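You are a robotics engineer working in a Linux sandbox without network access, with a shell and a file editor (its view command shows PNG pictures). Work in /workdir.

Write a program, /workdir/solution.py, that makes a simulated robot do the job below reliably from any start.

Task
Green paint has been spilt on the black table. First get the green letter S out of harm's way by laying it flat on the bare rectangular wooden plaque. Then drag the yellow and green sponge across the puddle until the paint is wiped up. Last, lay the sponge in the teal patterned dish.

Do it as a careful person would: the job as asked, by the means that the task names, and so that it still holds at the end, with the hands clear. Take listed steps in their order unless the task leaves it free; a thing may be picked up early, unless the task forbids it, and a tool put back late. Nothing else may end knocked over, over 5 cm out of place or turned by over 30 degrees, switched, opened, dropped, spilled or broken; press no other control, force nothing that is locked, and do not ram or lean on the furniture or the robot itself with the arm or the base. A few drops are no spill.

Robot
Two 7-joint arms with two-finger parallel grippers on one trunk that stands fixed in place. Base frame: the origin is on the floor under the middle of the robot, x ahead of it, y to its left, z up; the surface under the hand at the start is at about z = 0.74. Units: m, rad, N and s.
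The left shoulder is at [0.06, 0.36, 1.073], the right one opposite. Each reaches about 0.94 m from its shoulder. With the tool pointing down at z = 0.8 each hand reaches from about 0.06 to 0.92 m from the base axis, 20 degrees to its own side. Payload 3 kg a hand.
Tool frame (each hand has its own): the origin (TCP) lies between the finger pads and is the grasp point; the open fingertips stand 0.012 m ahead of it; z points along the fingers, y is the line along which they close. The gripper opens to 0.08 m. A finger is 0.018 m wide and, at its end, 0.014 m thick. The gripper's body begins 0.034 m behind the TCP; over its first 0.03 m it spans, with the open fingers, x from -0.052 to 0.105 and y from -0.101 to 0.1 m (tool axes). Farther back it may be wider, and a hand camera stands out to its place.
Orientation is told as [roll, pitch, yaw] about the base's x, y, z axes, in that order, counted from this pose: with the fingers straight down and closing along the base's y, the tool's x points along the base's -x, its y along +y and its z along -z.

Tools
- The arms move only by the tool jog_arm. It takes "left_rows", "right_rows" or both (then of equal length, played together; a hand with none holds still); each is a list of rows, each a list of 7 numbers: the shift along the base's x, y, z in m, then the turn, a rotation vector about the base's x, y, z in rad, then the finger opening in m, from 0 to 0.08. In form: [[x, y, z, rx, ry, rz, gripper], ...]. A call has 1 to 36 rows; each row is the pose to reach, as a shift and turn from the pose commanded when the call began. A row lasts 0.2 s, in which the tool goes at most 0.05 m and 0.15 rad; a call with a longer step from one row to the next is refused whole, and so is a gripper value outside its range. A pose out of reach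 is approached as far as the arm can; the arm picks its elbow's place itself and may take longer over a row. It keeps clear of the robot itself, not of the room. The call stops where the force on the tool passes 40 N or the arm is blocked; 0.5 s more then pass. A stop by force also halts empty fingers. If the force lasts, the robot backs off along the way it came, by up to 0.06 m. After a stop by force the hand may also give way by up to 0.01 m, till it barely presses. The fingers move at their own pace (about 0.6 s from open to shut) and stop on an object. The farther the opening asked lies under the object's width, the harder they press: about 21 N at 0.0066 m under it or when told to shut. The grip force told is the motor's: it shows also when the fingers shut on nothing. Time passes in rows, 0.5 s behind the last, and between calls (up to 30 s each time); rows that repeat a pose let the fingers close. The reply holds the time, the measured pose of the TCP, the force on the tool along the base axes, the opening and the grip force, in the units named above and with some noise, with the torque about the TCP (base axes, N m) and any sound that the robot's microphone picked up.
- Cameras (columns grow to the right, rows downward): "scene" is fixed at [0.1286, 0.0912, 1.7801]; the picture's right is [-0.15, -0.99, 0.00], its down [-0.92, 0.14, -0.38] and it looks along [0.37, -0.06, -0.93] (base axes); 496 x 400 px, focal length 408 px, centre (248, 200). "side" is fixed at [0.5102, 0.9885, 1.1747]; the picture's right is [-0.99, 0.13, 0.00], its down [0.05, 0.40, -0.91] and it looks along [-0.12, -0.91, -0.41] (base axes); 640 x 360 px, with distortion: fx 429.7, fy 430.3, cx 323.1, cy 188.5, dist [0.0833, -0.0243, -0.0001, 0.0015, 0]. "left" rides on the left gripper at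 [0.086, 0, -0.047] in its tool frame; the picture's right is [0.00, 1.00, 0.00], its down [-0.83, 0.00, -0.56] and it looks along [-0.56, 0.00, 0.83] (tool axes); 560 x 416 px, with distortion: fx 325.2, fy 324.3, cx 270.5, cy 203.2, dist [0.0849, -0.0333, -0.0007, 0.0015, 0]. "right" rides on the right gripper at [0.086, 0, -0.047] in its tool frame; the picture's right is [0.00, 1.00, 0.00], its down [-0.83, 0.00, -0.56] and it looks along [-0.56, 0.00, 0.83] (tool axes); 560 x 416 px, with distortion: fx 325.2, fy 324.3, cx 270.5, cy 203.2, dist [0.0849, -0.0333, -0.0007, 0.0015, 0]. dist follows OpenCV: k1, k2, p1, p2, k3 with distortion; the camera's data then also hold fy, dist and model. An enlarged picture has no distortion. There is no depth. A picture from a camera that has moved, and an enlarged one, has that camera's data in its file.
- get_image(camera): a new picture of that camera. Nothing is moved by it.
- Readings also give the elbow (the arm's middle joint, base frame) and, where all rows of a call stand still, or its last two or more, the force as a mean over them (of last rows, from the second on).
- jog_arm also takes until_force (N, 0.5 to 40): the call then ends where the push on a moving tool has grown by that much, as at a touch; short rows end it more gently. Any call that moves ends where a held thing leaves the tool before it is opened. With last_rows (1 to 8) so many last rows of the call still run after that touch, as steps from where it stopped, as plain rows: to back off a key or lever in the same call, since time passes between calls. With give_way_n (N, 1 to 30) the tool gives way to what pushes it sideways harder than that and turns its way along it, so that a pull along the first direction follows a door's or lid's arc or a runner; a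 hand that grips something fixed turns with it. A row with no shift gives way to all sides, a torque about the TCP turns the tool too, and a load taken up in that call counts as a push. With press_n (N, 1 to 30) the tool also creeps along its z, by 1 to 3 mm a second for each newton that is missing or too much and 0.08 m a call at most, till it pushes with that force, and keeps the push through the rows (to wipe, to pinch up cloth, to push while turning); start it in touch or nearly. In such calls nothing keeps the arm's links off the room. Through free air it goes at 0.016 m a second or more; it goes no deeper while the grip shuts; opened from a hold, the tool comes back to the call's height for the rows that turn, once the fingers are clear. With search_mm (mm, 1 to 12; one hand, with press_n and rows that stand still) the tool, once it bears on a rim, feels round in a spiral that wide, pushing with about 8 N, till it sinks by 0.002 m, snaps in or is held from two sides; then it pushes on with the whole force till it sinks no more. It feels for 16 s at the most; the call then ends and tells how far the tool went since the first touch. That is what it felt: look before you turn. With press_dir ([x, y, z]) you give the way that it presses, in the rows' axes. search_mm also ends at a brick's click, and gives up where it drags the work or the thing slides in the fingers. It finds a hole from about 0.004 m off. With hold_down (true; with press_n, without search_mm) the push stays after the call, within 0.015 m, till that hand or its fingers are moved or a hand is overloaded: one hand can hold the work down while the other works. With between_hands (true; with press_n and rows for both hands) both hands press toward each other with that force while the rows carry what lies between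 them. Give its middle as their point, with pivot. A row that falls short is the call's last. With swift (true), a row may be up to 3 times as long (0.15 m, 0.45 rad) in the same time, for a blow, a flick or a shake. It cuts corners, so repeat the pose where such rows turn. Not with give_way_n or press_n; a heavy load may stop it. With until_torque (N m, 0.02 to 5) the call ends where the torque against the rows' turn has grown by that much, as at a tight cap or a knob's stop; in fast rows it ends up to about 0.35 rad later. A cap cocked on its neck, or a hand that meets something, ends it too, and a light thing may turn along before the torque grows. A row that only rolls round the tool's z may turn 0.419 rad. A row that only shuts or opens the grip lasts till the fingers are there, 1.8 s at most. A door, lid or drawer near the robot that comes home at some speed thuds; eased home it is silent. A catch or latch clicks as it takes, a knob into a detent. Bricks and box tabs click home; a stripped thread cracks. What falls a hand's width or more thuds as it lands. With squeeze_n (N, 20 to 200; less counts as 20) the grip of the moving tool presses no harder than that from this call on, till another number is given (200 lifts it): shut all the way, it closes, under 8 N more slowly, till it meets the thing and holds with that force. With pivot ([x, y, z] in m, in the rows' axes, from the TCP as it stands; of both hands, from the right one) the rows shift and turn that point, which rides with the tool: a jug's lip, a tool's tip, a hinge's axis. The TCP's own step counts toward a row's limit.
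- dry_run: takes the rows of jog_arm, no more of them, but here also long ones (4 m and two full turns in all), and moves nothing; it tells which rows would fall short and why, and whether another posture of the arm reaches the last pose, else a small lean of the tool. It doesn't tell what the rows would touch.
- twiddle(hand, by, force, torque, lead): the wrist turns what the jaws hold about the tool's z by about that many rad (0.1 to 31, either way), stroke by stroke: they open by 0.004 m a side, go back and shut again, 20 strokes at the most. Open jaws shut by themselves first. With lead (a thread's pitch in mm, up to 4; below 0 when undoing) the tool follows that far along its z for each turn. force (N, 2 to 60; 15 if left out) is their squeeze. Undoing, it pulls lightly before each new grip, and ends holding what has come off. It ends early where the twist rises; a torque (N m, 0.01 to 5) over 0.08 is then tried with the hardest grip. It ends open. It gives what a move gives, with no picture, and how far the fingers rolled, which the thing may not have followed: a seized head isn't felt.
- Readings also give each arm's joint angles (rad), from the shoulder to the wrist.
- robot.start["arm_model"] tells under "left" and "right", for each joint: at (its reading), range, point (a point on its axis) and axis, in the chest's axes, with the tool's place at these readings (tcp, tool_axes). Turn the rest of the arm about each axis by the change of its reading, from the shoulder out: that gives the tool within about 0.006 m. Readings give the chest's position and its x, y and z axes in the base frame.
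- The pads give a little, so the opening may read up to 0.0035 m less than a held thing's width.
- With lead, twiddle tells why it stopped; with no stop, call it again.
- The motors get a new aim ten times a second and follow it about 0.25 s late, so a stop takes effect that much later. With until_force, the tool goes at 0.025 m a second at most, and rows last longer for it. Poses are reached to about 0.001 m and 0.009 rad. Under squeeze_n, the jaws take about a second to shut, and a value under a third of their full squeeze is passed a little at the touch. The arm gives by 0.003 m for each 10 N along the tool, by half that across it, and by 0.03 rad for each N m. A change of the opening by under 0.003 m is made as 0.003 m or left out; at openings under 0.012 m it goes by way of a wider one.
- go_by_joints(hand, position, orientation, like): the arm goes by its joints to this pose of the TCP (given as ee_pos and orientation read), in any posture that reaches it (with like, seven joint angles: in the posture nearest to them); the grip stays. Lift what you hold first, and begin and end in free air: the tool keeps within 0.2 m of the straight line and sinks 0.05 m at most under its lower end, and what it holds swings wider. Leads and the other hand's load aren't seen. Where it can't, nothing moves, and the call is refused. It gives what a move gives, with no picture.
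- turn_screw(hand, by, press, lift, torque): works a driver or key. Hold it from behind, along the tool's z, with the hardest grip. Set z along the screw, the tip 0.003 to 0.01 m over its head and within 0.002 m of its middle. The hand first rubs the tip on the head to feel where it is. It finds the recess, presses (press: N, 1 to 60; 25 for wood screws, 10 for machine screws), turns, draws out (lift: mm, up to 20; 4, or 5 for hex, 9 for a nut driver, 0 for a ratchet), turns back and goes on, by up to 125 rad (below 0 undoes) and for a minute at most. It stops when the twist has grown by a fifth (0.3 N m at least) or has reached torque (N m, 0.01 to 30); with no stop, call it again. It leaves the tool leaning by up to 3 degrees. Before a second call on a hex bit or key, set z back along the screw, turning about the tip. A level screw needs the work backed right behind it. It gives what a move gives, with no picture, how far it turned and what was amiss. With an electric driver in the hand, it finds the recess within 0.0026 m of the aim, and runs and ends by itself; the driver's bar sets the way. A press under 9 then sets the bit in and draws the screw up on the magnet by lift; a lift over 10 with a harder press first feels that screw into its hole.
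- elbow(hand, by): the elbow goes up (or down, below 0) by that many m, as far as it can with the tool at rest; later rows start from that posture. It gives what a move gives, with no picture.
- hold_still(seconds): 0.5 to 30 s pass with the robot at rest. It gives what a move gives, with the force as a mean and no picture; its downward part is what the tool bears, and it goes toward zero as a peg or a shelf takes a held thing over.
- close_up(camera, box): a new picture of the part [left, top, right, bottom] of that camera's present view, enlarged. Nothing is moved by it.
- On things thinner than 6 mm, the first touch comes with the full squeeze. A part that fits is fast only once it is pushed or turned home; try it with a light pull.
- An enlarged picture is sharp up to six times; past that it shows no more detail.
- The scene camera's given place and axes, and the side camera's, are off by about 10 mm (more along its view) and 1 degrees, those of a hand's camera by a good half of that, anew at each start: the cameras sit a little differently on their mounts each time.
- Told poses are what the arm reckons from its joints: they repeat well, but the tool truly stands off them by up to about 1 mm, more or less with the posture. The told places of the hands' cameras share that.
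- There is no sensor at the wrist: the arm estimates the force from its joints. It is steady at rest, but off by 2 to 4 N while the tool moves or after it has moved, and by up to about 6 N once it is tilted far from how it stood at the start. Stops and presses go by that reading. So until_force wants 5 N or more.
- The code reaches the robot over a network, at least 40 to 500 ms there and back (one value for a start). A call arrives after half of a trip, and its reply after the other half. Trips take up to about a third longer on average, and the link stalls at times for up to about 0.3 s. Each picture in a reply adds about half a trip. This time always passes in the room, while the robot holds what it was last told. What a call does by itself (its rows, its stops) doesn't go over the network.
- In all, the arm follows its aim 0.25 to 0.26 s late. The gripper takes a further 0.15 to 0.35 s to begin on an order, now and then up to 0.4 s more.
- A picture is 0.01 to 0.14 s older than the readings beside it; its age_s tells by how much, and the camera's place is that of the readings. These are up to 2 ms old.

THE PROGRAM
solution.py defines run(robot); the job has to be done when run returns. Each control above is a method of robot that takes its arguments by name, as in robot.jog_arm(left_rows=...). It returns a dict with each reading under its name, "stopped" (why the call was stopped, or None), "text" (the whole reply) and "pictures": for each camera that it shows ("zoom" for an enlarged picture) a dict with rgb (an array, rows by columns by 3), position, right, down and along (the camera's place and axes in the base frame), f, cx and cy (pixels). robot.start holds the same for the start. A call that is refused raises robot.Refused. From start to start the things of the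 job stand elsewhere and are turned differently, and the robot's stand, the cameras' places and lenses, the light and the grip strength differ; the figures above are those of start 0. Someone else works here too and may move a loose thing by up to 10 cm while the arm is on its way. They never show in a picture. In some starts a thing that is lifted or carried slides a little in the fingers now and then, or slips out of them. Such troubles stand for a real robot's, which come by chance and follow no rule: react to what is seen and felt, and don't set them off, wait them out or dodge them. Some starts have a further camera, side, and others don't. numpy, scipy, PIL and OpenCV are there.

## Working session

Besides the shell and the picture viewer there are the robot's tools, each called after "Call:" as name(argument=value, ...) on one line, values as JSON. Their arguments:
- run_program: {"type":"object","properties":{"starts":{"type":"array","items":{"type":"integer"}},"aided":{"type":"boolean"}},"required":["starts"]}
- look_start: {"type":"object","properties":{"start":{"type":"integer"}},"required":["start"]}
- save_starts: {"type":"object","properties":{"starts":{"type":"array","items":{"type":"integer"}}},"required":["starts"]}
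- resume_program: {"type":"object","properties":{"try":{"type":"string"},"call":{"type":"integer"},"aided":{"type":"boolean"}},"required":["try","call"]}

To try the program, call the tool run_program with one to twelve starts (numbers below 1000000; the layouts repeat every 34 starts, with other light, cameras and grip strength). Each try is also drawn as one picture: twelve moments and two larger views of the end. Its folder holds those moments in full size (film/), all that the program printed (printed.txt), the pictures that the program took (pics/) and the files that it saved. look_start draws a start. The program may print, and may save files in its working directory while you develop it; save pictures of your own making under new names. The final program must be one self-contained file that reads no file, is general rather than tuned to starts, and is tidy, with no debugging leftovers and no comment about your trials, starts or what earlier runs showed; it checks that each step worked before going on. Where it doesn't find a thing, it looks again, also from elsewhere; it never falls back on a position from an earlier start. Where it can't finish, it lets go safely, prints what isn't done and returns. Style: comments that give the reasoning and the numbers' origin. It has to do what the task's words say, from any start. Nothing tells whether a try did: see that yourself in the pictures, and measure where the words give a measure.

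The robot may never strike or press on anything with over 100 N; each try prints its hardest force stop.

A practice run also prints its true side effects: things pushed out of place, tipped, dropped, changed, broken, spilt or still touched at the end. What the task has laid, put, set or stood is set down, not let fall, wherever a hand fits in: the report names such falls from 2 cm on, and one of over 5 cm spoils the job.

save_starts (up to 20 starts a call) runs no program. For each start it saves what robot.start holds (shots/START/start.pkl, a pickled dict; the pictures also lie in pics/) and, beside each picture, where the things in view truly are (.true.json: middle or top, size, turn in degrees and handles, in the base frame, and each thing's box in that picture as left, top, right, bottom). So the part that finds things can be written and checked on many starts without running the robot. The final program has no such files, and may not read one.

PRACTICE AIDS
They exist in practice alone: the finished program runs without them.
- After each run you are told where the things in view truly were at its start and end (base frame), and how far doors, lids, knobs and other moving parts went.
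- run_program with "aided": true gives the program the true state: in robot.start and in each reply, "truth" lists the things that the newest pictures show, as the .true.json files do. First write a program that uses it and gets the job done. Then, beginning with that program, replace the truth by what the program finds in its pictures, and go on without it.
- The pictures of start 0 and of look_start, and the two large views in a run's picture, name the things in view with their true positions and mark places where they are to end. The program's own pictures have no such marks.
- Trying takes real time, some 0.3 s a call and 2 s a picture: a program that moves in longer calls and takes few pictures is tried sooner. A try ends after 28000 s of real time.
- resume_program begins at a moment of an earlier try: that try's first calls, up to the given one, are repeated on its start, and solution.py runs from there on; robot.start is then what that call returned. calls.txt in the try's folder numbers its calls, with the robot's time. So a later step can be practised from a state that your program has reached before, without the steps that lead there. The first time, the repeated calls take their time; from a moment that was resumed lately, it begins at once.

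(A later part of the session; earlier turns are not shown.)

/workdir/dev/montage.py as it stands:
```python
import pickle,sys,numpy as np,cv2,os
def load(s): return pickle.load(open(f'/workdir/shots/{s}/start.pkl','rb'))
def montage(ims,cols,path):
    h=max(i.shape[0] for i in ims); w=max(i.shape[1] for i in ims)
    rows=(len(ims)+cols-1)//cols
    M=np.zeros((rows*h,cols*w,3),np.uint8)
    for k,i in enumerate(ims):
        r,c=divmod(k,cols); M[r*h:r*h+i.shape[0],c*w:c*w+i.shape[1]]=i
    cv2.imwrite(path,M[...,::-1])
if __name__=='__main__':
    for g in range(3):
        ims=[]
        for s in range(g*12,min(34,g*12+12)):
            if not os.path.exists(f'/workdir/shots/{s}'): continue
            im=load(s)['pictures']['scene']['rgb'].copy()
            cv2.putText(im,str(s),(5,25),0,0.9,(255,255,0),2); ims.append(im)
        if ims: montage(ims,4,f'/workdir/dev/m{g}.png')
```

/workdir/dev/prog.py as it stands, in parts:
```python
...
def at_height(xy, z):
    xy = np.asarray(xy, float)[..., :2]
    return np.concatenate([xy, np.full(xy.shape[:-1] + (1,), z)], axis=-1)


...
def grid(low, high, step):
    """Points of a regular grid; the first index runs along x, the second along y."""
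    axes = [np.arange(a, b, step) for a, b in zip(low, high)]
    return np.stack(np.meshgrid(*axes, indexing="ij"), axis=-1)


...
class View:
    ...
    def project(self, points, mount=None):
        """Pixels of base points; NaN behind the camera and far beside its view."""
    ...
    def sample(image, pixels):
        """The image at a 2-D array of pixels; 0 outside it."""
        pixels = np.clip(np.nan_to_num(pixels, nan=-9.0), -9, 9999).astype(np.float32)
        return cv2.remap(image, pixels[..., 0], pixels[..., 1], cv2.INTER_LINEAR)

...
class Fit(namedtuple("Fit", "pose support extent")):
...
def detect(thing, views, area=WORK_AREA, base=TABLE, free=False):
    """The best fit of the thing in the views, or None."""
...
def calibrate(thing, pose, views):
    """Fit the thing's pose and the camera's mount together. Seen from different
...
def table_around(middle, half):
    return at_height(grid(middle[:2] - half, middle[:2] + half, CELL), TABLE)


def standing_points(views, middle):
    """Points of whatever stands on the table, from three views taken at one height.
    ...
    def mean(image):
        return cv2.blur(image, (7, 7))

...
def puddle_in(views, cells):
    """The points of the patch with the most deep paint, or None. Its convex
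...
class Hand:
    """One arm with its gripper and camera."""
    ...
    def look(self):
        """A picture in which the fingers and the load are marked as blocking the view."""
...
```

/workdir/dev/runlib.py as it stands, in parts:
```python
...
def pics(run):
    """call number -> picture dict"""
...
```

View /workdir/dev/a.png

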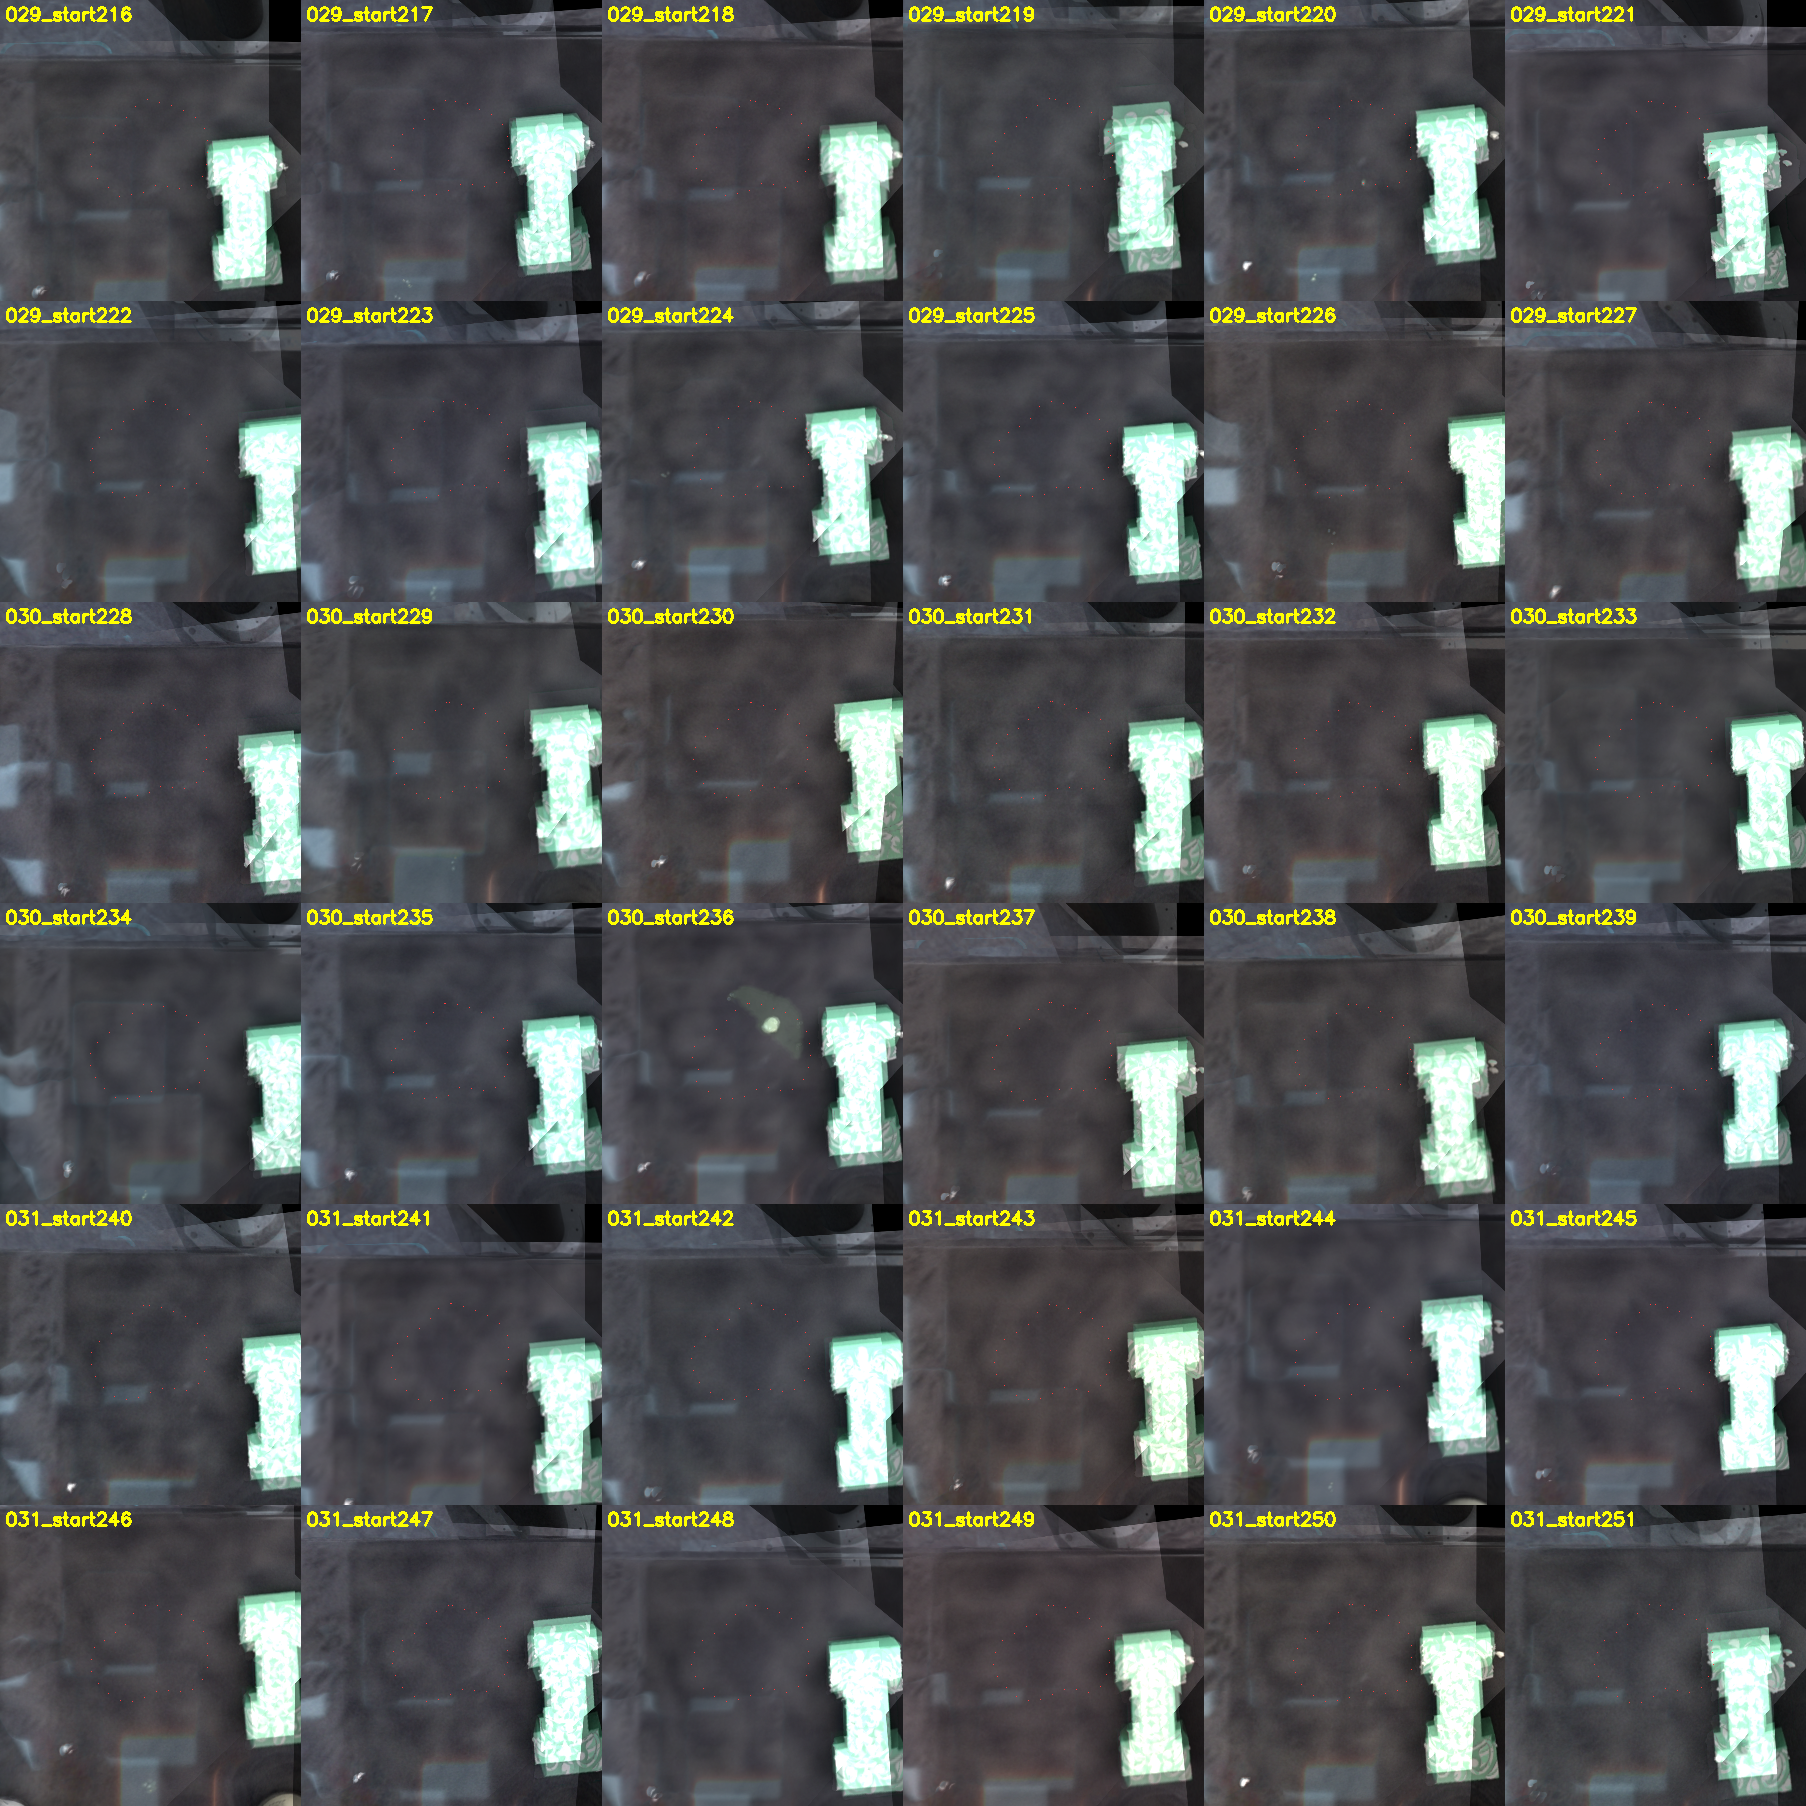

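View /workdir/dev/b.png

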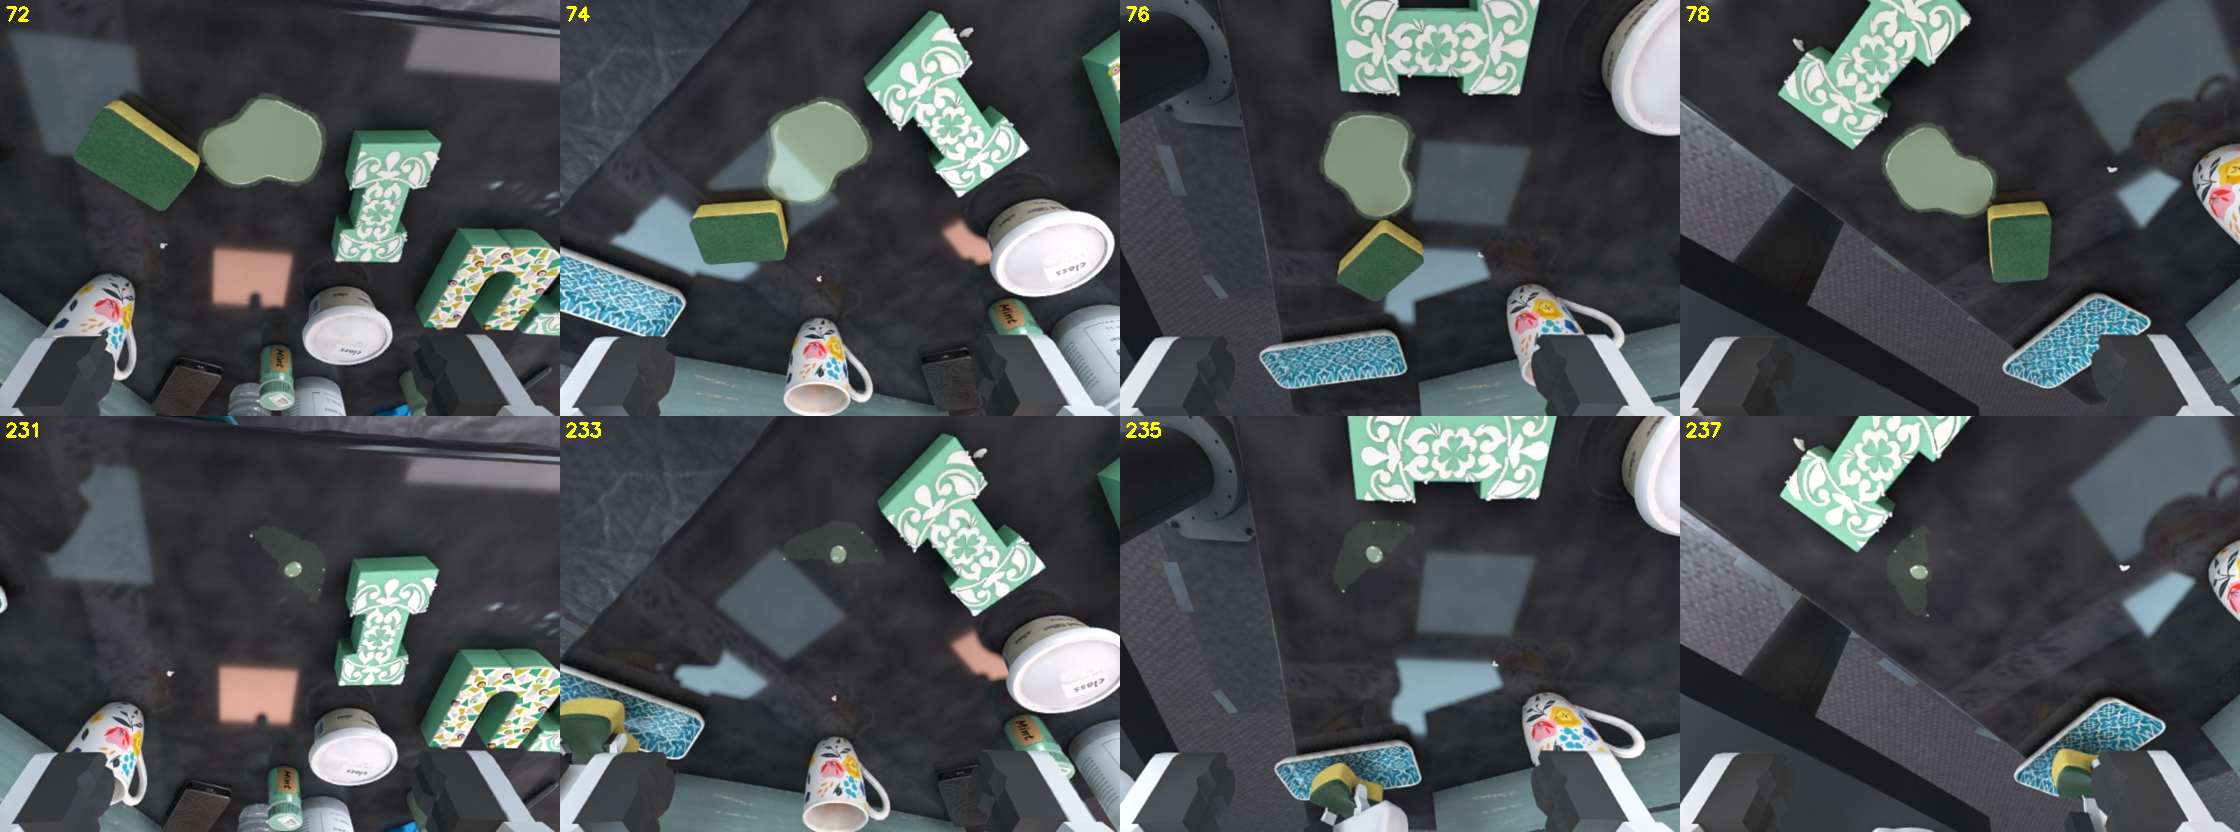

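```bash
cd /workdir/dev && cat > t_236.py <<'E'
from runlib import *
import prog as P
from scipy.spatial import cKDTree
pp=pics('030_start236')
class R:
    def get_image(self,camera): return {'pictures':{camera:self.p}}
h=P.Hand.__new__(P.Hand); h.robot=R(); h.side='left'; h.greys=[]; h.load=None; h.mount=np.zeros(6); h.reading={'left_gripper_width':.08}
def V(n): h.robot.p=pp[n]; return h.look()
vs=[V(n) for n in (5,7,9)]; f=P.calibrate(P.LETTER,P.detect(P.LETTER,vs[-1:]).pose,vs); print(f.support,h.mount)
cv=[V(n) for n in (72,74,76,78)]; pts=P.puddle_in(cv,P.table_around(np.array([.54,.01]),.16)); m=pts.mean(0); print(m)
sv=[V(n) for n in (80,82,84)]; ob=P.standing_points(sv,m+[.05,0,0])
near=ob[np.linalg.norm((ob-m)[:,:2],axis=1)<.1]; 
cells=P.at_height(P.grid(m[:2]-.2,m[:2]+.2,.0005),.74)
im=cv[0].sample(cv[0].picture['rgb'],cv[0].project(cells))
wet=cKDTree(pts[:,:2]); d=wet.query(ob[:,:2])[0]
for p,dd in zip(ob,d):
    q=((p-m)[:2]+.2)/.0005; cv2.circle(im,(int(q[1]),int(q[0])),2,(255,0,0) if dd>.004 else (255,255,0),-1)
sel=(d<.02)&(ob[:,1]<.1)&(ob[:,1]>-.02); print(np.c_[ob[sel],d[sel]].round(3))
montage([im]+[cv2.resize(v.picture['rgb'],(800,800*416//560)) for v in sv],2,'a.png') if 0 else cv2.imwrite('a.png',np.hstack([im,np.vstack([cv2.resize(v.picture['rgb'],(359,267)) for v in sv])[:800]])[...,::-1])
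E
python t_236.py
```

```text
0.8271604938271605 [ 0.00646896  0.00904694  0.00127837  0.00080255 -0.00056019  0.0119608 ]
[0.52175665 0.03034968 0.74      ]
[[0.453 0.006 0.879 0.02 ]]
```

View /workdir/dev/a.png

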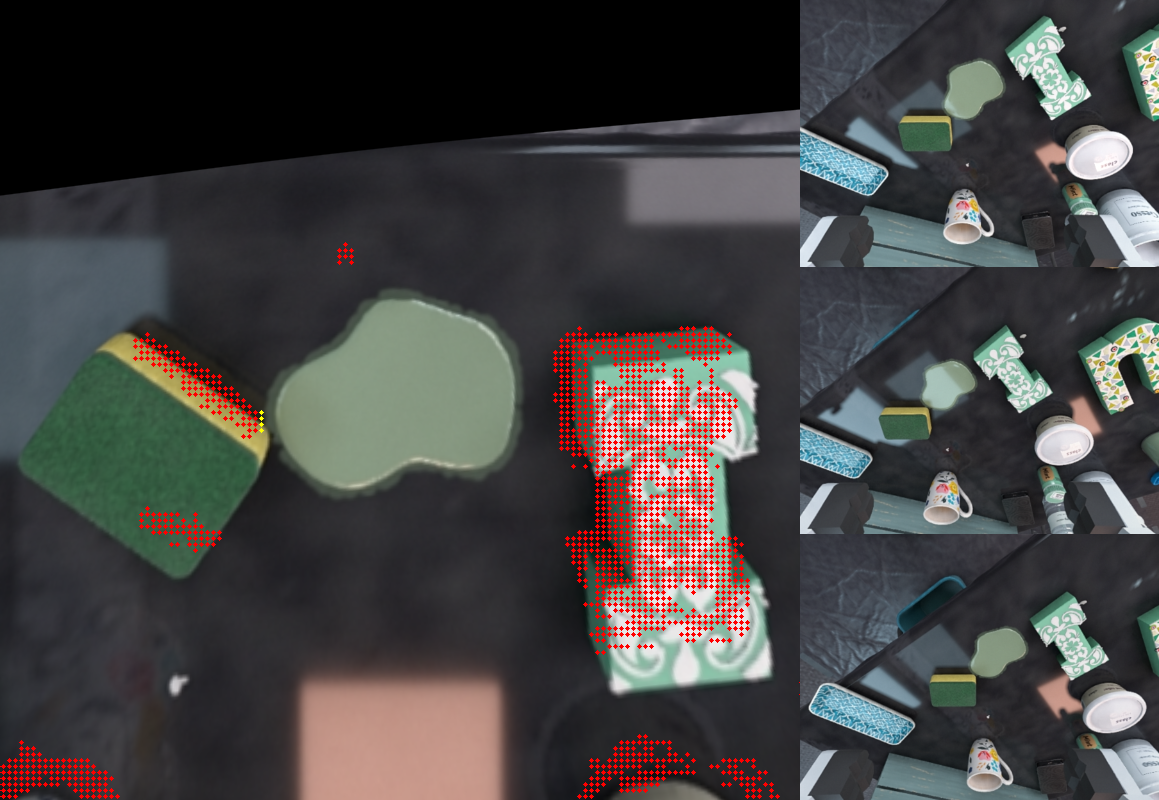

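```bash
cd /workdir && md5sum solution.py dev/final_v2.py && cat dev/p2_maps.py
```

```text
454d4124803de4c9335e2ea7d7a2d135  solution.py
454d4124803de4c9335e2ea7d7a2d135  dev/final_v2.py


# -------------------------------------------------------------------- maps

CELL = 0.002   # grid step of the maps


def table_around(middle, half):
    return at_height(grid(middle[:2] - half, middle[:2] + half, CELL), TABLE)


def standing_points(views, middle):
    """Points of whatever stands on the table, from three views taken at one height.

    Laid onto the table's plane, the views differ by a mere shift, which grows
    with the height of what is seen. For each spot the shift is sought at which
    all three show the same pattern. Mirror images in the glossy top, and the
    floor, come out below the table and are dropped."""
    feet = table_around(middle, 0.45)
    eyes = [np.asarray(view.picture["position"], float) for view in views]
    drop = eyes[0][2] - TABLE

    def mean(image):
        return cv2.blur(image, (7, 7))

    def shifted(image, by):
        matrix = np.float32([[1, 0, -by[1] / CELL], [0, 1, -by[0] / CELL]])
        return cv2.warpAffine(image, matrix, image.shape[::-1])

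    layers = []   # of each view: its greys, their local mean, and 1 / their local spread
    for view in views:
        pixels = view.project(feet)
        grey = view.sample(cv2.GaussianBlur(np.log(view.bright + 12), (0, 0), 0.6), pixels)
        spread = np.sqrt(np.maximum(mean(grey * grey) - mean(grey) ** 2, 1e-6))
        # Grain and the table's own mottling have a spread of under 0.05.
        telling = (mean(view.sample(view.usable, pixels)) > 0.999) & (spread > 0.05)
        layers.append((grey, mean(grey), telling / spread))

    clouds = []
    for own, (grey, level, gain) in enumerate(layers):
        best, best_nearness = np.zeros((2,) + grey.shape, np.float32)
        # Nearness is 1 on the table; it runs from deep under it to 0.22 over it.
        for nearness in np.arange(0.4, drop / (drop - 0.22), 0.012):
            likeness = np.ones_like(grey)
            for other in {0, 1, 2} - {own}:
                grey2, level2, gain2 = (shifted(layer, (eyes[other] - eyes[own]) * (1 - nearness))
                                        for layer in layers[other])
                likeness = np.minimum(likeness, (mean(grey * grey2) - level * level2) * gain * gain2)
            best_nearness[likeness > best] = nearness
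            best = np.maximum(best, likeness)
        matched = best > 0.85
        points = eyes[own] + (feet[matched] - eyes[own]) / best_nearness[matched, None]
        clouds.append(points[points[:, 2] > TABLE + 0.012])

    # Chance matches are not found from every view, and lie in small scattered groups.
    points = clouds[0]
    for cloud in clouds[1:]:
        points = points[cKDTree(cloud).query(points)[0] < 0.004]
    points = np.unique(np.round(points / 0.003), axis=0) * 0.003
    return points[cKDTree(points).query_ball_point(points, 0.012, return_length=True) >= 16]


# The gripper as boxes that are open at the top, in the hand's frame: middle
# along x, half sizes along x and y, and the underside's height over the TCP.
# They are the bar that the fingers run on, its hub, and the camera's bracket.
BODY = [(0.0, 0.036, 0.102, 0.034), (0.0, 0.055, 0.055, 0.034), (-0.055, 0.055, 0.045, 0.034)]


def gap(points, pose, boxes, sweep=0.0):
    """How far the nearest point is from the boxes at this pose (below 0: inside),
    if they also move by `sweep` each way along their y."""
    local, nearest = pose.from_base(points), 1.0
    for middle, half_x, half_y, underside in boxes:
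        out = np.stack([np.abs(local[:, 0] - middle) - half_x, np.abs(local[:, 1]) - half_y - sweep,
                        underside - local[:, 2]])
        distance = np.linalg.norm(np.maximum(out, 0), axis=0) + np.minimum(out.max(axis=0), 0)
        nearest = distance.min(initial=nearest)
    return nearest


def showing(views, cells, colour):
    """1 for the cells that have the colour in at least two views, or in the only one.
    Reflections in the glossy top both hide and mimic colours, but shift from view to view."""
    votes = sum(top_view([view], colour, cells)[0] > 0.5 for view in views)
    return (votes >= min(2, len(views))).astype(np.uint8)


def puddle_in(views, cells):
    """The points of the patch with the most deep paint, or None. Its convex
    hull is taken, to fill in what glare hides."""
    patches = cv2.morphologyEx(showing(views, cells, paint), cv2.MORPH_OPEN, np.ones((3, 3), np.uint8))
    labels = cv2.connectedComponents(patches)[1]
    depth = np.bincount(labels.ravel(), (patches * showing(views, cells, deep_paint)).ravel())
    if depth.max() * CELL ** 2 < 0.02 ** 2:
        return None
    hull = cv2.convexHull(cv2.findNonZero((labels == depth.argmax()).astype(np.uint8)))
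    return cells[cv2.fillConvexPoly(np.zeros_like(patches), hull, 1) > 0]


def crumbs_in(views, cells):
    """Points of the small pale things that are too low to show in `standing_points`."""
    def speck(v):
        pale = ramp(v.bright / v.dark, 2.0, 3.0) * ramp(v.green, 0.09, 0.05)
        return cv2.morphologyEx(pale, cv2.MORPH_TOPHAT, v.square(0.015))

    return at_height(cells[showing(views, cells + [0.0, 0.0, 0.002], speck) > 0], TABLE + 0.004)
```

```bash
cd /workdir && cat dev/p4_job.py
```

```text
# --------------------------------------------------------------------- job

# How a thing is held. grip: the hand's pose in its frame. wide, shut, loose:
# the openings to go down with, to hold it, and to let it go. ease: the rise
# between touching down and letting go. carry: the least TCP height for
# carrying. box: the room that it takes, given as in BODY.
Hold = namedtuple("Hold", "grip wide shut loose ease carry box")

HOLDS = {
    # The letter is wider than the gripper opens, so a finger goes into each of
    # its two bays (3 mm to spare) and they pinch the 0.028 spine between. It is
    # carried just over the things that stand round it, of which a tub is 0.054 high.
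    LETTER: Hold(Pose(np.array([-0.003, 0.0, 0.022]), about_z(np.radians(-104))),
                 0.0355, 0.0, 0.033, 0.0, TABLE + 0.085, (0.0, 0.07, 0.08, -0.022)),
    # The sponge is pinched across its width with about 7 N, which leaves its
    # face flat, and so high that the fingertips stay clear of table and dish.
    # Eased up by 3 mm they are over the dish's rim, and can't wedge in it as they open.
    SPONGE: Hold(Pose(np.array([0.0, 0.0, 0.026]), about_z(0.0)),
                 0.076, 0.038, 0.068, 0.003, TABLE + 0.06, (0.0, 0.047, 0.034, -0.026)),
}

TRIES = 10      # at each step; enough for a few mishaps and several rounds of wiping
FEW = 6         # so many cells of paint are a drop or two, or the camera's grain
SWATH = 0.037   # half the width that a stroke is counted on to clean; the sponge's is 0.046


class Job:
    def __init__(self, robot):
        self.robot = robot
        self.left, self.right = Hand(robot, "left"), Hand(robot, "right")
        self.scene = None
        self.known = {}                     # the pose at which each thing was last seen
        self.laid = set()                   # the things that were set down by hand, and not dropped
        self.obstacles = np.empty((0, 3))   # points of what stands on the table
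        self.crumbs = np.empty((0, 3))      # and of the specks that lie round the puddle
        self.dish_mapped = False            # whether what stands round the dish is among them
        self.blocked = []                   # hand poses at which a descent met something
        self.puddle = None                  # the middle of the spill
        self.to_wipe = None                 # points of paint that the sponge has yet to pass over
        self.upset = False                  # whether a setback has left the hands just anywhere

    # ---- finding things

    def overview(self):
        for hand in (self.left, self.right):
            hand.park()
        self.scene = View(self.robot.get_image(camera="scene")["pictures"]["scene"], np.zeros(6))
        return [self.scene]

    def look_around(self, hand, pose, step):
        """Views all round, from turning the hand on the spot."""
        views, middle = [], pose.yaw - hand.twist(pose)
        for twist in np.arange(-2.4, 2.41, step) * (1 if hand.twist(pose) < 0 else -1):
            turned = Pose(pose.place, about_z(middle + twist))
            if hand.load:
                self.carry(hand, turned, pose.place[2])
            else:
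                hand.travel(turned)
            views.append(hand.look())
        return views

    def outlooks(self, hand, fresh=False):
        """Sets of views to look for something in, the cheapest first."""
        if self.scene and not fresh:
            yield [self.scene]
        yield self.overview()
        for y in (0.0, 0.35 * hand.sign):
            yield self.look_around(hand, Pose.flat([0.55, y], TABLE + 0.33, 0.0), 1.2)

    def find(self, hand, thing):
        """Measure the thing's pose with the empty hand, wherever it lies now."""
        def guesses():
            if thing in self.known:
                yield self.known[thing].place
            for views in self.outlooks(hand, fresh=thing in self.known):
                found = detect(thing, views)
                if found:
                    yield found.pose.place

        for place in guesses():
            found = self.measure(hand, thing, place)
            if found and found.support > 0.4 and np.linalg.norm((found.pose.place - place)[:2]) > 0.04:
                found = self.measure(hand, thing, found.pose.place)   # the first view was not aimed at it
            if found and found.sound:
                hand.calibrated = True
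                self.known[thing] = found.pose
                return found.pose
        raise Setback(f"the {thing.name} was not found")

    def measure(self, hand, thing, place):
        """Fit the thing to views from two sides; from three, to calibrate the camera."""
        lowest = TABLE + (0.28 if thing is DISH else 0.16)   # from where it just fills the view
        sides = [(0.10, 0.4), (0.05, -0.5), (0.0, -1.4)] if not hand.calibrated else [(0.08, 0.2), (0.03, -1.2)]
        area, views = around(place, 0.25), []
        for rise, turn in sides:
            views.append(hand.look_at(at_height(place, TABLE), lowest + rise, turn * hand.sign))
            if thing is PLAQUE and LETTER in self.known:
                views[-1].block(views[-1].silhouette(LETTER, self.known[LETTER]), 3)
            found = detect(thing, views[-1:], area)
            if found is None:
                return None
            place = found.pose.place
        if hand.calibrated:
            return detect_anyhow(thing, views, around(place, 0.14))
        return calibrate(thing, found.pose, views)

    def still_there(self, hand, thing, support, shift):
        """Whether the hand sees so large a share of the thing's edges, within
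        this shift of where it was last seen."""
        found = fit(thing, self.known[thing], [hand.look()], reaches=(0.006, 0.003, 0.002))
        return found.support > support and lies_alike(found.pose, self.known[thing], shift)

    def survey(self, hand, centre, afresh=False):
        """Add what stands under and ahead of the hand at this pose to the map, or start a new one."""
        centre, views = hand.within_reach(centre, 0.04), []
        for offset in ([0.03, 0.0, 0.0], [-0.03, 0.05, 0.0], [-0.03, -0.05, 0.0]):
            hand.travel(Pose(centre.to_base(offset), centre.turn))
            views.append(hand.look())
        points, sponge = standing_points(views, centre.to_base([0.15, 0.0, 0.0])), detect(SPONGE, views)
        if sponge and sponge.sound:
            self.known[SPONGE] = sponge.pose
        # The sponge won't stay, so it is left out, with the 0.02 by which the map blurs it.
        # So is the air over the letter, where its repeating pattern makes for false matches.
        for thing, margin in ((SPONGE, 0.02), (LETTER, 0.0)):
            if thing in self.known:
                offsets = np.abs(self.known[thing].from_base(points)[:, :2])
                points = points[(offsets > thing.outline.max(axis=0) + margin).any(axis=1)]
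        self.obstacles = points if afresh else np.vstack([self.obstacles, points])

    # ---- moving things

    def roomiest(self, hand, poses, costs):
        """Of the hand's poses, the one that best combines room round the gripper
        (15 mm is plenty) with a low cost, which is given in m of room."""
        def worth(option):
            pose, cost = option
            tried = any(pose.distance(other) < 0.012 for other in self.blocked)
            return min(gap(self.obstacles, pose, BODY), 0.015) - cost - 0.02 * tried

        options = [(pose, cost) for pose, cost in zip(poses, costs) if hand.reaches(pose)]
        if not options:
            raise Setback(f"the {hand.side} hand does not reach there")
        return max(options, key=worth)[0]

    def reach_round(self, hand, thing, grip, opening):
        """Bring the fingers down to this pose in the thing's frame, or to the
        same turned half round. Returns the one that was taken."""
        pose, grips = self.known[thing], [grip, half_turned(grip)]
        goals = [pose.then(option) for option in grips]
        goal = self.roomiest(hand, goals, [0.001 * abs(hand.twist(option)) for option in goals])
        grip, hand.opening = grips[goal is goals[1]], opening
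        # Two looks on the way down: someone may just be moving the thing.
        for rise, go in ((0.06, hand.travel), (0.033, hand.move)):
            go(pose.then(grip.raised(rise)))
            if not self.still_there(hand, thing, 0.35, 0.005):
                raise Setback(f"the {thing.name} has moved")
        # The force reading drifts, so only a touch that is felt twice counts.
        if hand.feel(goal, 8) > 0.003 and hand.feel(goal, 8) > 0.005:
            self.blocked.append(goal)
            raise Setback(f"the fingers met something on their way round the {thing.name}")
        return grip

    def pick(self, hand, thing):
        hold = HOLDS[thing]
        grip = self.reach_round(hand, thing, hold.grip, hold.wide)
        hand.set_fingers(hold.shut)
        if not hand.holding:
            raise Setback(f"the fingers closed without the {thing.name}")
        hand.load, hand.grip, hand.taken_at = thing, grip, self.known[thing].then(grip)
        self.laid.discard(thing)
        hand.move(hand.aim.at(max(hold.carry, hand.aim.place[2] + 0.03)), step=0.015)

    def can_pick(self, hand, thing):
        """The map has things up to 0.008 too high."""
        pose = self.known[thing].then(HOLDS[thing].grip)
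        return any(hand.reaches(p) and gap(self.obstacles, p, BODY) > -0.009 for p in (pose, half_turned(pose)))

    def draw_letter_near(self, hand):
        """Slide the letter 0.05 toward the robot, with one finger hooked into its
        nearer bay. That, and a lean of 10 degrees, give the hand 0.08 more reach."""
        if self.known[LETTER].place[0] < 0.55:   # any nearer, and it would come to the table's edge
            raise Setback("there is no room to take hold of the letter")
        hold, opening = HOLDS[LETTER], 0.055   # the other finger then clears the letter's end
        side = np.sign(self.known[LETTER].then(hold.grip).from_base(hand.shoulder)[1])
        # A finger's middle lies 0.007 beyond the opening. It goes 0.011 deep.
        bay = hold.grip.then(Pose(np.array([0.0, side * (hold.wide / 2 + 0.007), 0.002]),
                                  Rotation.from_rotvec([-side * np.radians(10), 0.0, 0.0])))
        self.reach_round(hand, LETTER, Pose(bay.to_base([0.0, side * (opening / 2 + 0.007), 0.006]), bay.turn), opening)
        hand.feel(Pose(hand.aim.place - [0.055, 0.0, 0.0], hand.aim.turn), 10)
        hand.move(hand.aim.raised(0.07), step=0.008)
        hand.set_fingers(0.08)

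    def carry(self, hand, goal, lowest=TABLE):
        """Bring the load over the goal, as low as the map allows: should it
        slip, it then has not far to fall."""
        hold, heights = HOLDS[hand.load], []
        path = [hand.aim] + hand.line(hand.aim, goal, 0.02)
        for pose in path:
            heights.append(max(lowest, hold.carry))
            while heights[-1] < TRAVEL and gap(self.obstacles, pose.at(heights[-1]), BODY + [hold.box]) < 0.008:
                heights[-1] += 0.01
        # The arm cuts corners, so it rises two steps early and sinks two steps late.
        hand.move(*map(Pose.at, path, maximum_filter1d(heights, 5)), step=0.025)

    def touch_down(self, hand, goal):
        """Lower the load till it bears. It may have slid 0.02 down in the fingers, or 0.01 up."""
        floor = goal.raised(-0.012)
        short = hand.feel(floor)
        if short > 0.016:   # higher than expected, so maybe just drift of the force reading
            short = hand.feel(floor)
        if short > 0.032:
            self.blocked.append(goal)
            raise Setback(f"something is in the way of the {hand.load.name}")
        if short < 0.0015:
            raise Setback(f"there is nothing under the {hand.load.name}")

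    @staticmethod
    def release(hand):
        hold, hand.load = HOLDS[hand.load], None
        hand.move(hand.aim.raised(hold.ease))
        hand.set_fingers(max(hold.loose, hand.width + 0.005))
        hand.move(hand.aim.raised(0.04), step=0.008)
        hand.set_fingers(0.08)

    def place_on(self, hand, support):
        """The hand's pose that lays its load along the support. In the dish the
        sponge can lie off the middle and a little askew, to make room for the gripper."""
        if support is PLAQUE:
            lies = [(Pose.flat([0.0, 0.0], PLAQUE.height, 0.0), 0.0)]
        else:
            lies = [(Pose.flat([x, 0.0], DISH_FLOOR, yaw), 0.1 * abs(x) + 0.025 * abs(yaw))
                    for x in np.linspace(-0.042, 0.042, 13) for yaw in np.linspace(-0.24, 0.24, 7)]
        lies += [(half_turned(lie), cost) for lie, cost in lies]
        poses = [self.known[support].then(lie).then(hand.grip) for lie, _ in lies]
        return self.roomiest(hand, poses, [cost + 0.0005 * abs(hand.twist(pose))
                                           for pose, (_, cost) in zip(poses, lies)])

    def lay(self, hand, support):
        """Lay the load on the support, after seeing that this is still in its place."""
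        thing, goal = hand.load, self.place_on(hand, support)
        # The load leaves the camera a mere strip of view. From this far along the
        # hand's x off its middle, the strip shows the support's sides and an end.
        peek = 0.0 if support is PLAQUE else -0.04
        over = Pose(self.known[support].place + goal.turn.apply([peek, 0.0, 0.0]), goal.turn)
        self.carry(hand, hand.within_reach(over.at(HOLDS[thing].carry), 0.0))
        if not self.still_there(hand, support, 0.65, 0.008):
            views = self.look_around(hand, hand.within_reach(goal.at(TABLE + 0.11), 0.0), 0.48)
            found = detect(support, views, around(goal.place, 0.3))
            if found is None or found.support < 0.4:
                raise Setback(f"the {support.name} is no longer in view")
            if not lies_alike(found.pose, self.known[support], 0.006):
                self.known[support] = found.pose
                raise Setback(f"the {support.name} has moved")
        self.carry(hand, goal)
        self.touch_down(hand, goal)
        self.known[thing] = hand.pose.then(hand.grip.inverse())
        self.release(hand)
        self.laid.add(thing)

    def fetch(self, hand, thing):
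        if not hand.load:
            self.find(hand, thing)
            self.pick(hand, thing)

    # ---- wiping

    def paint_views(self, place):
        """The left hand's views of a place from four sides. Between them the lamps'
        reflections shift by their own width, so that two views of each spot are clear."""
        return [self.left.look_at(place, TABLE + 0.27, turn) for turn in (0.7, -0.1, -0.9, -1.7)]

    def find_puddle(self):
        """Measure the puddle, and map what stands round it."""
        for views in self.outlooks(self.left):
            rough = puddle_in(views, at_height(grid(*WORK_AREA, CELL), TABLE))
            if rough is None:
                continue
            place = rough.mean(axis=0)
            close_views = self.paint_views(place)
            points = puddle_in(close_views, table_around(place, 0.16))
            if points is not None:
                middle = points.mean(axis=0)
                self.survey(self.left, self.left.vantage(middle, TABLE + 0.32, 0.0), afresh=True)
                self.left.park()
                # Glints on the wet paint pass for things that stand or lie there.
                wet = cKDTree(points[:, :2])
                self.obstacles, self.crumbs = (found[wet.query(found[:, :2])[0] > 0.004] for found in
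                                               (self.obstacles, crumbs_in(close_views, table_around(middle, 0.25))))
                self.puddle, self.to_wipe = middle, points
                return
        raise Setback("the puddle was not found")

    def paint_left(self):
        """Points of the paint that is still on the table."""
        # The sponge waits toward the dish. The wrists need about 0.28 to pass each other.
        hand, away = self.right, self.known[DISH].place - self.puddle
        place, turns = self.puddle + 0.34 * away / np.linalg.norm(away), np.radians(np.arange(-90, 91, 15))
        poses = [Pose.flat(place, HOLDS[SPONGE].carry, hand.aim.yaw + turn) for turn in turns]
        self.carry(hand, self.roomiest(hand, poses, 0.001 * np.abs(turns)))
        views = self.paint_views(self.puddle)
        self.left.park()
        for view in views:   # the other letters have patterns of much the same green
            standing = np.zeros(view.usable.shape, np.uint8)
            for pixel in np.clip(np.nan_to_num(view.project(self.obstacles), nan=-99), -99, 9999):
                cv2.circle(standing, (int(pixel[0]), int(pixel[1])), 4, 1, -1)
            view.block(cv2.morphologyEx(standing, cv2.MORPH_CLOSE, view.square(0.06)), 2)   # the map has holes
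        cells = table_around(self.puddle, 0.17)
        return cells[(showing(views, cells, paint) > 0) & (np.linalg.norm(cells - self.puddle, axis=-1) < 0.17)]

    def plan_stroke(self, points):
        """The stroke that passes over most of the points and touches nothing:
        its first and last pose and which points it covers, or None.

        It runs along the line that the fingers close on, so that a finger pushes
        the sponge, and if there is room, from dry table to dry table."""
        hand, hold, options = self.right, HOLDS[SPONGE], []
        for yaw in np.radians(np.arange(0, 360, 15)):
            frame = Pose.flat(points.mean(axis=0), TABLE + hold.grip.place[2], yaw)
            across, along = frame.from_base(points)[:, :2].T
            for lane in np.arange(across.min() - SWATH, across.max() + SWATH, 0.005):
                covered = np.abs(across - lane) < SWATH
                if not covered.any():
                    continue
                gain = covered.sum() * (1 - 3 * abs(across[covered].mean() - lane) - np.ptp(along[covered]))
                # The sponge reaches 0.032 ahead of the TCP; a shorter lead is a poorer stroke.
                for lead, worth in ((0.04, 1.0), (0.02, 0.4)):
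                    ends = [frame.to_base([lane, y, 0.0])
                            for y in (along[covered].min() - lead, along[covered].max() + lead)]
                    options.append((gain * worth - 0.01 * abs(hand.twist(frame)), ends, frame.turn, covered))
        options.sort(key=lambda option: -option[0])
        near = self.obstacles[np.linalg.norm(self.obstacles - self.puddle, axis=1) < 0.4]
        # Crumbs are left where they lie, unless the paint can't be got at otherwise.
        for avoided in (np.vstack([near, self.crumbs]), near):
            for _, ends, turn, covered in options:
                # Paint is pushed away from the robot, since the table's edge is on its side.
                first, last = (Pose(end, turn) for end in sorted(ends, key=lambda end: end[0]))
                middle, sweep = Pose(np.mean(ends, axis=0), turn), np.linalg.norm(ends[1] - ends[0]) / 2
                if all(map(hand.reaches, (first, last))) and gap(avoided, middle, BODY + [hold.box], sweep) > 0.004:
                    return first, last, covered
        return None

    def stroke(self, first, last):
        """Drag the sponge there and back, pressed down with 6 N, at 0.03 m/s."""
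        hand = self.right
        self.carry(hand, first)
        self.touch_down(hand, first)
        way = last.place - first.place
        for goal in (last, Pose(first.place + 0.04 * way / np.linalg.norm(way), first.turn)):
            stopped = hand.follow(hand.line(hand.aim, goal.at(hand.aim.place[2]), 0.006), press_n=6)
            if stopped:
                raise Setback(f"a stroke ended early: {stopped}")
        hand.move(hand.aim.at(HOLDS[SPONGE].carry), step=0.015)

    # ---- the three steps; each does what is due, and tells whether it has seen the result

    def letter_on_plaque(self):
        hand = self.left
        if not hand.load:
            letter, plaque = self.find(hand, LETTER), self.find(hand, PLAQUE)
            x, y, z = plaque.from_base(letter.place)
            # The letter is as wide as the plaque, so it is to lie along it and in its middle.
            if (LETTER in self.laid and letter.tilt < 0.04 and abs(z - PLAQUE.height) < 0.004
                    and np.hypot(x, y) < 0.015 and abs(wrap(letter.yaw - plaque.yaw, np.pi)) < 0.25):
                hand.park()
                return True
            self.survey(hand, hand.vantage(letter.place, TABLE + 0.32, 0.0), afresh=True)
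            if not self.can_pick(hand, LETTER):
                self.draw_letter_near(hand)
                return False
            self.pick(hand, LETTER)
        self.lay(hand, PLAQUE)
        return False

    def paint_wiped(self):
        hand = self.right
        if self.puddle is None:
            self.find_puddle()
        if not self.dish_mapped:
            self.find_dish()
        self.fetch(hand, SPONGE)
        while len(self.to_wipe) > FEW:
            plan = self.plan_stroke(self.to_wipe)
            if plan is None:
                break
            first, last, covered = plan
            self.stroke(first, last)
            self.to_wipe = self.to_wipe[~covered]
        self.to_wipe = self.paint_left()
        return len(self.to_wipe) <= FEW

    def find_dish(self):
        hand = self.right
        place = self.find(hand, DISH).place
        # From this high the rim of a crate beside the dish is well in view.
        self.survey(hand, Pose.flat(place, TABLE + 0.43, hand.bearing(place)))
        self.dish_mapped = True

    def sponge_in_dish(self):
        hand = self.right
        if not hand.load:
            dish, sponge = self.find(hand, DISH), self.find(hand, SPONGE)
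            x, y, z = dish.from_base(sponge.place)
            # So it lies on the dish's flat, and not propped on its rim.
            if SPONGE in self.laid and abs(x) < 0.055 and abs(y) < 0.015 and z < 0.014 and sponge.tilt < 0.2:
                hand.park()
                return True
            self.pick(hand, SPONGE)
        self.lay(hand, DISH)
        return False

    # ---- keeping at it

    def recover(self, hand):
        """Get the hand clear, straight up. If it is empty, it also leaves the field to the other."""
        if hand.load:
            hand.move(hand.aim.at(max(hand.aim.place[2], HOLDS[hand.load].carry)), step=0.015)
            return
        hand.follow(hand.line(hand.aim, hand.aim.at(max(hand.aim.place[2], TABLE + 0.1)), 0.015))
        hand.set_fingers(0.08)
        hand.park()

    def persist(self, step):
        """Repeat the step till it has seen its result. Returns whether it did."""
        for _ in range(TRIES):
            try:
                if self.upset:
                    self.upset = False
                    self.recover(self.left)
                    self.recover(self.right)
                if step():
                    return True
            # The last two come from numpy and OpenCV where a measurement makes no sense.
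            except (Setback, self.robot.Refused, ValueError, cv2.error) as setback:
                print(setback)
                self.upset = True
        return False

    def withdraw(self):
        """Put back whatever is still held, and take the hands out of the way."""
        for hand in (self.left, self.right):
            if hand.load:
                self.carry(hand, hand.taken_at)
                self.touch_down(hand, hand.taken_at)
                self.release(hand)
            hand.park()
        return True


def run(robot):
    job = Job(robot)
    # Nothing else is begun while the letter is in harm's way. Once it is safe,
    # the sponge goes into its dish even if some paint has to stay.
    letter = job.persist(job.letter_on_plaque)
    wiped = letter and job.persist(job.paint_wiped)
    sponge = letter and job.persist(job.sponge_in_dish)
    letter = letter and job.persist(job.letter_on_plaque)   # it has to be there still
    job.persist(job.withdraw)
    undone = [what for done, what in ((letter, "the letter S is not on the plaque"),
                                      (wiped, "the paint is not all wiped up"),
                                      (sponge, "the sponge is not in the dish")) if not done]
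    print("Not done: " + "; ".join(undone) if undone else "Done.")
```

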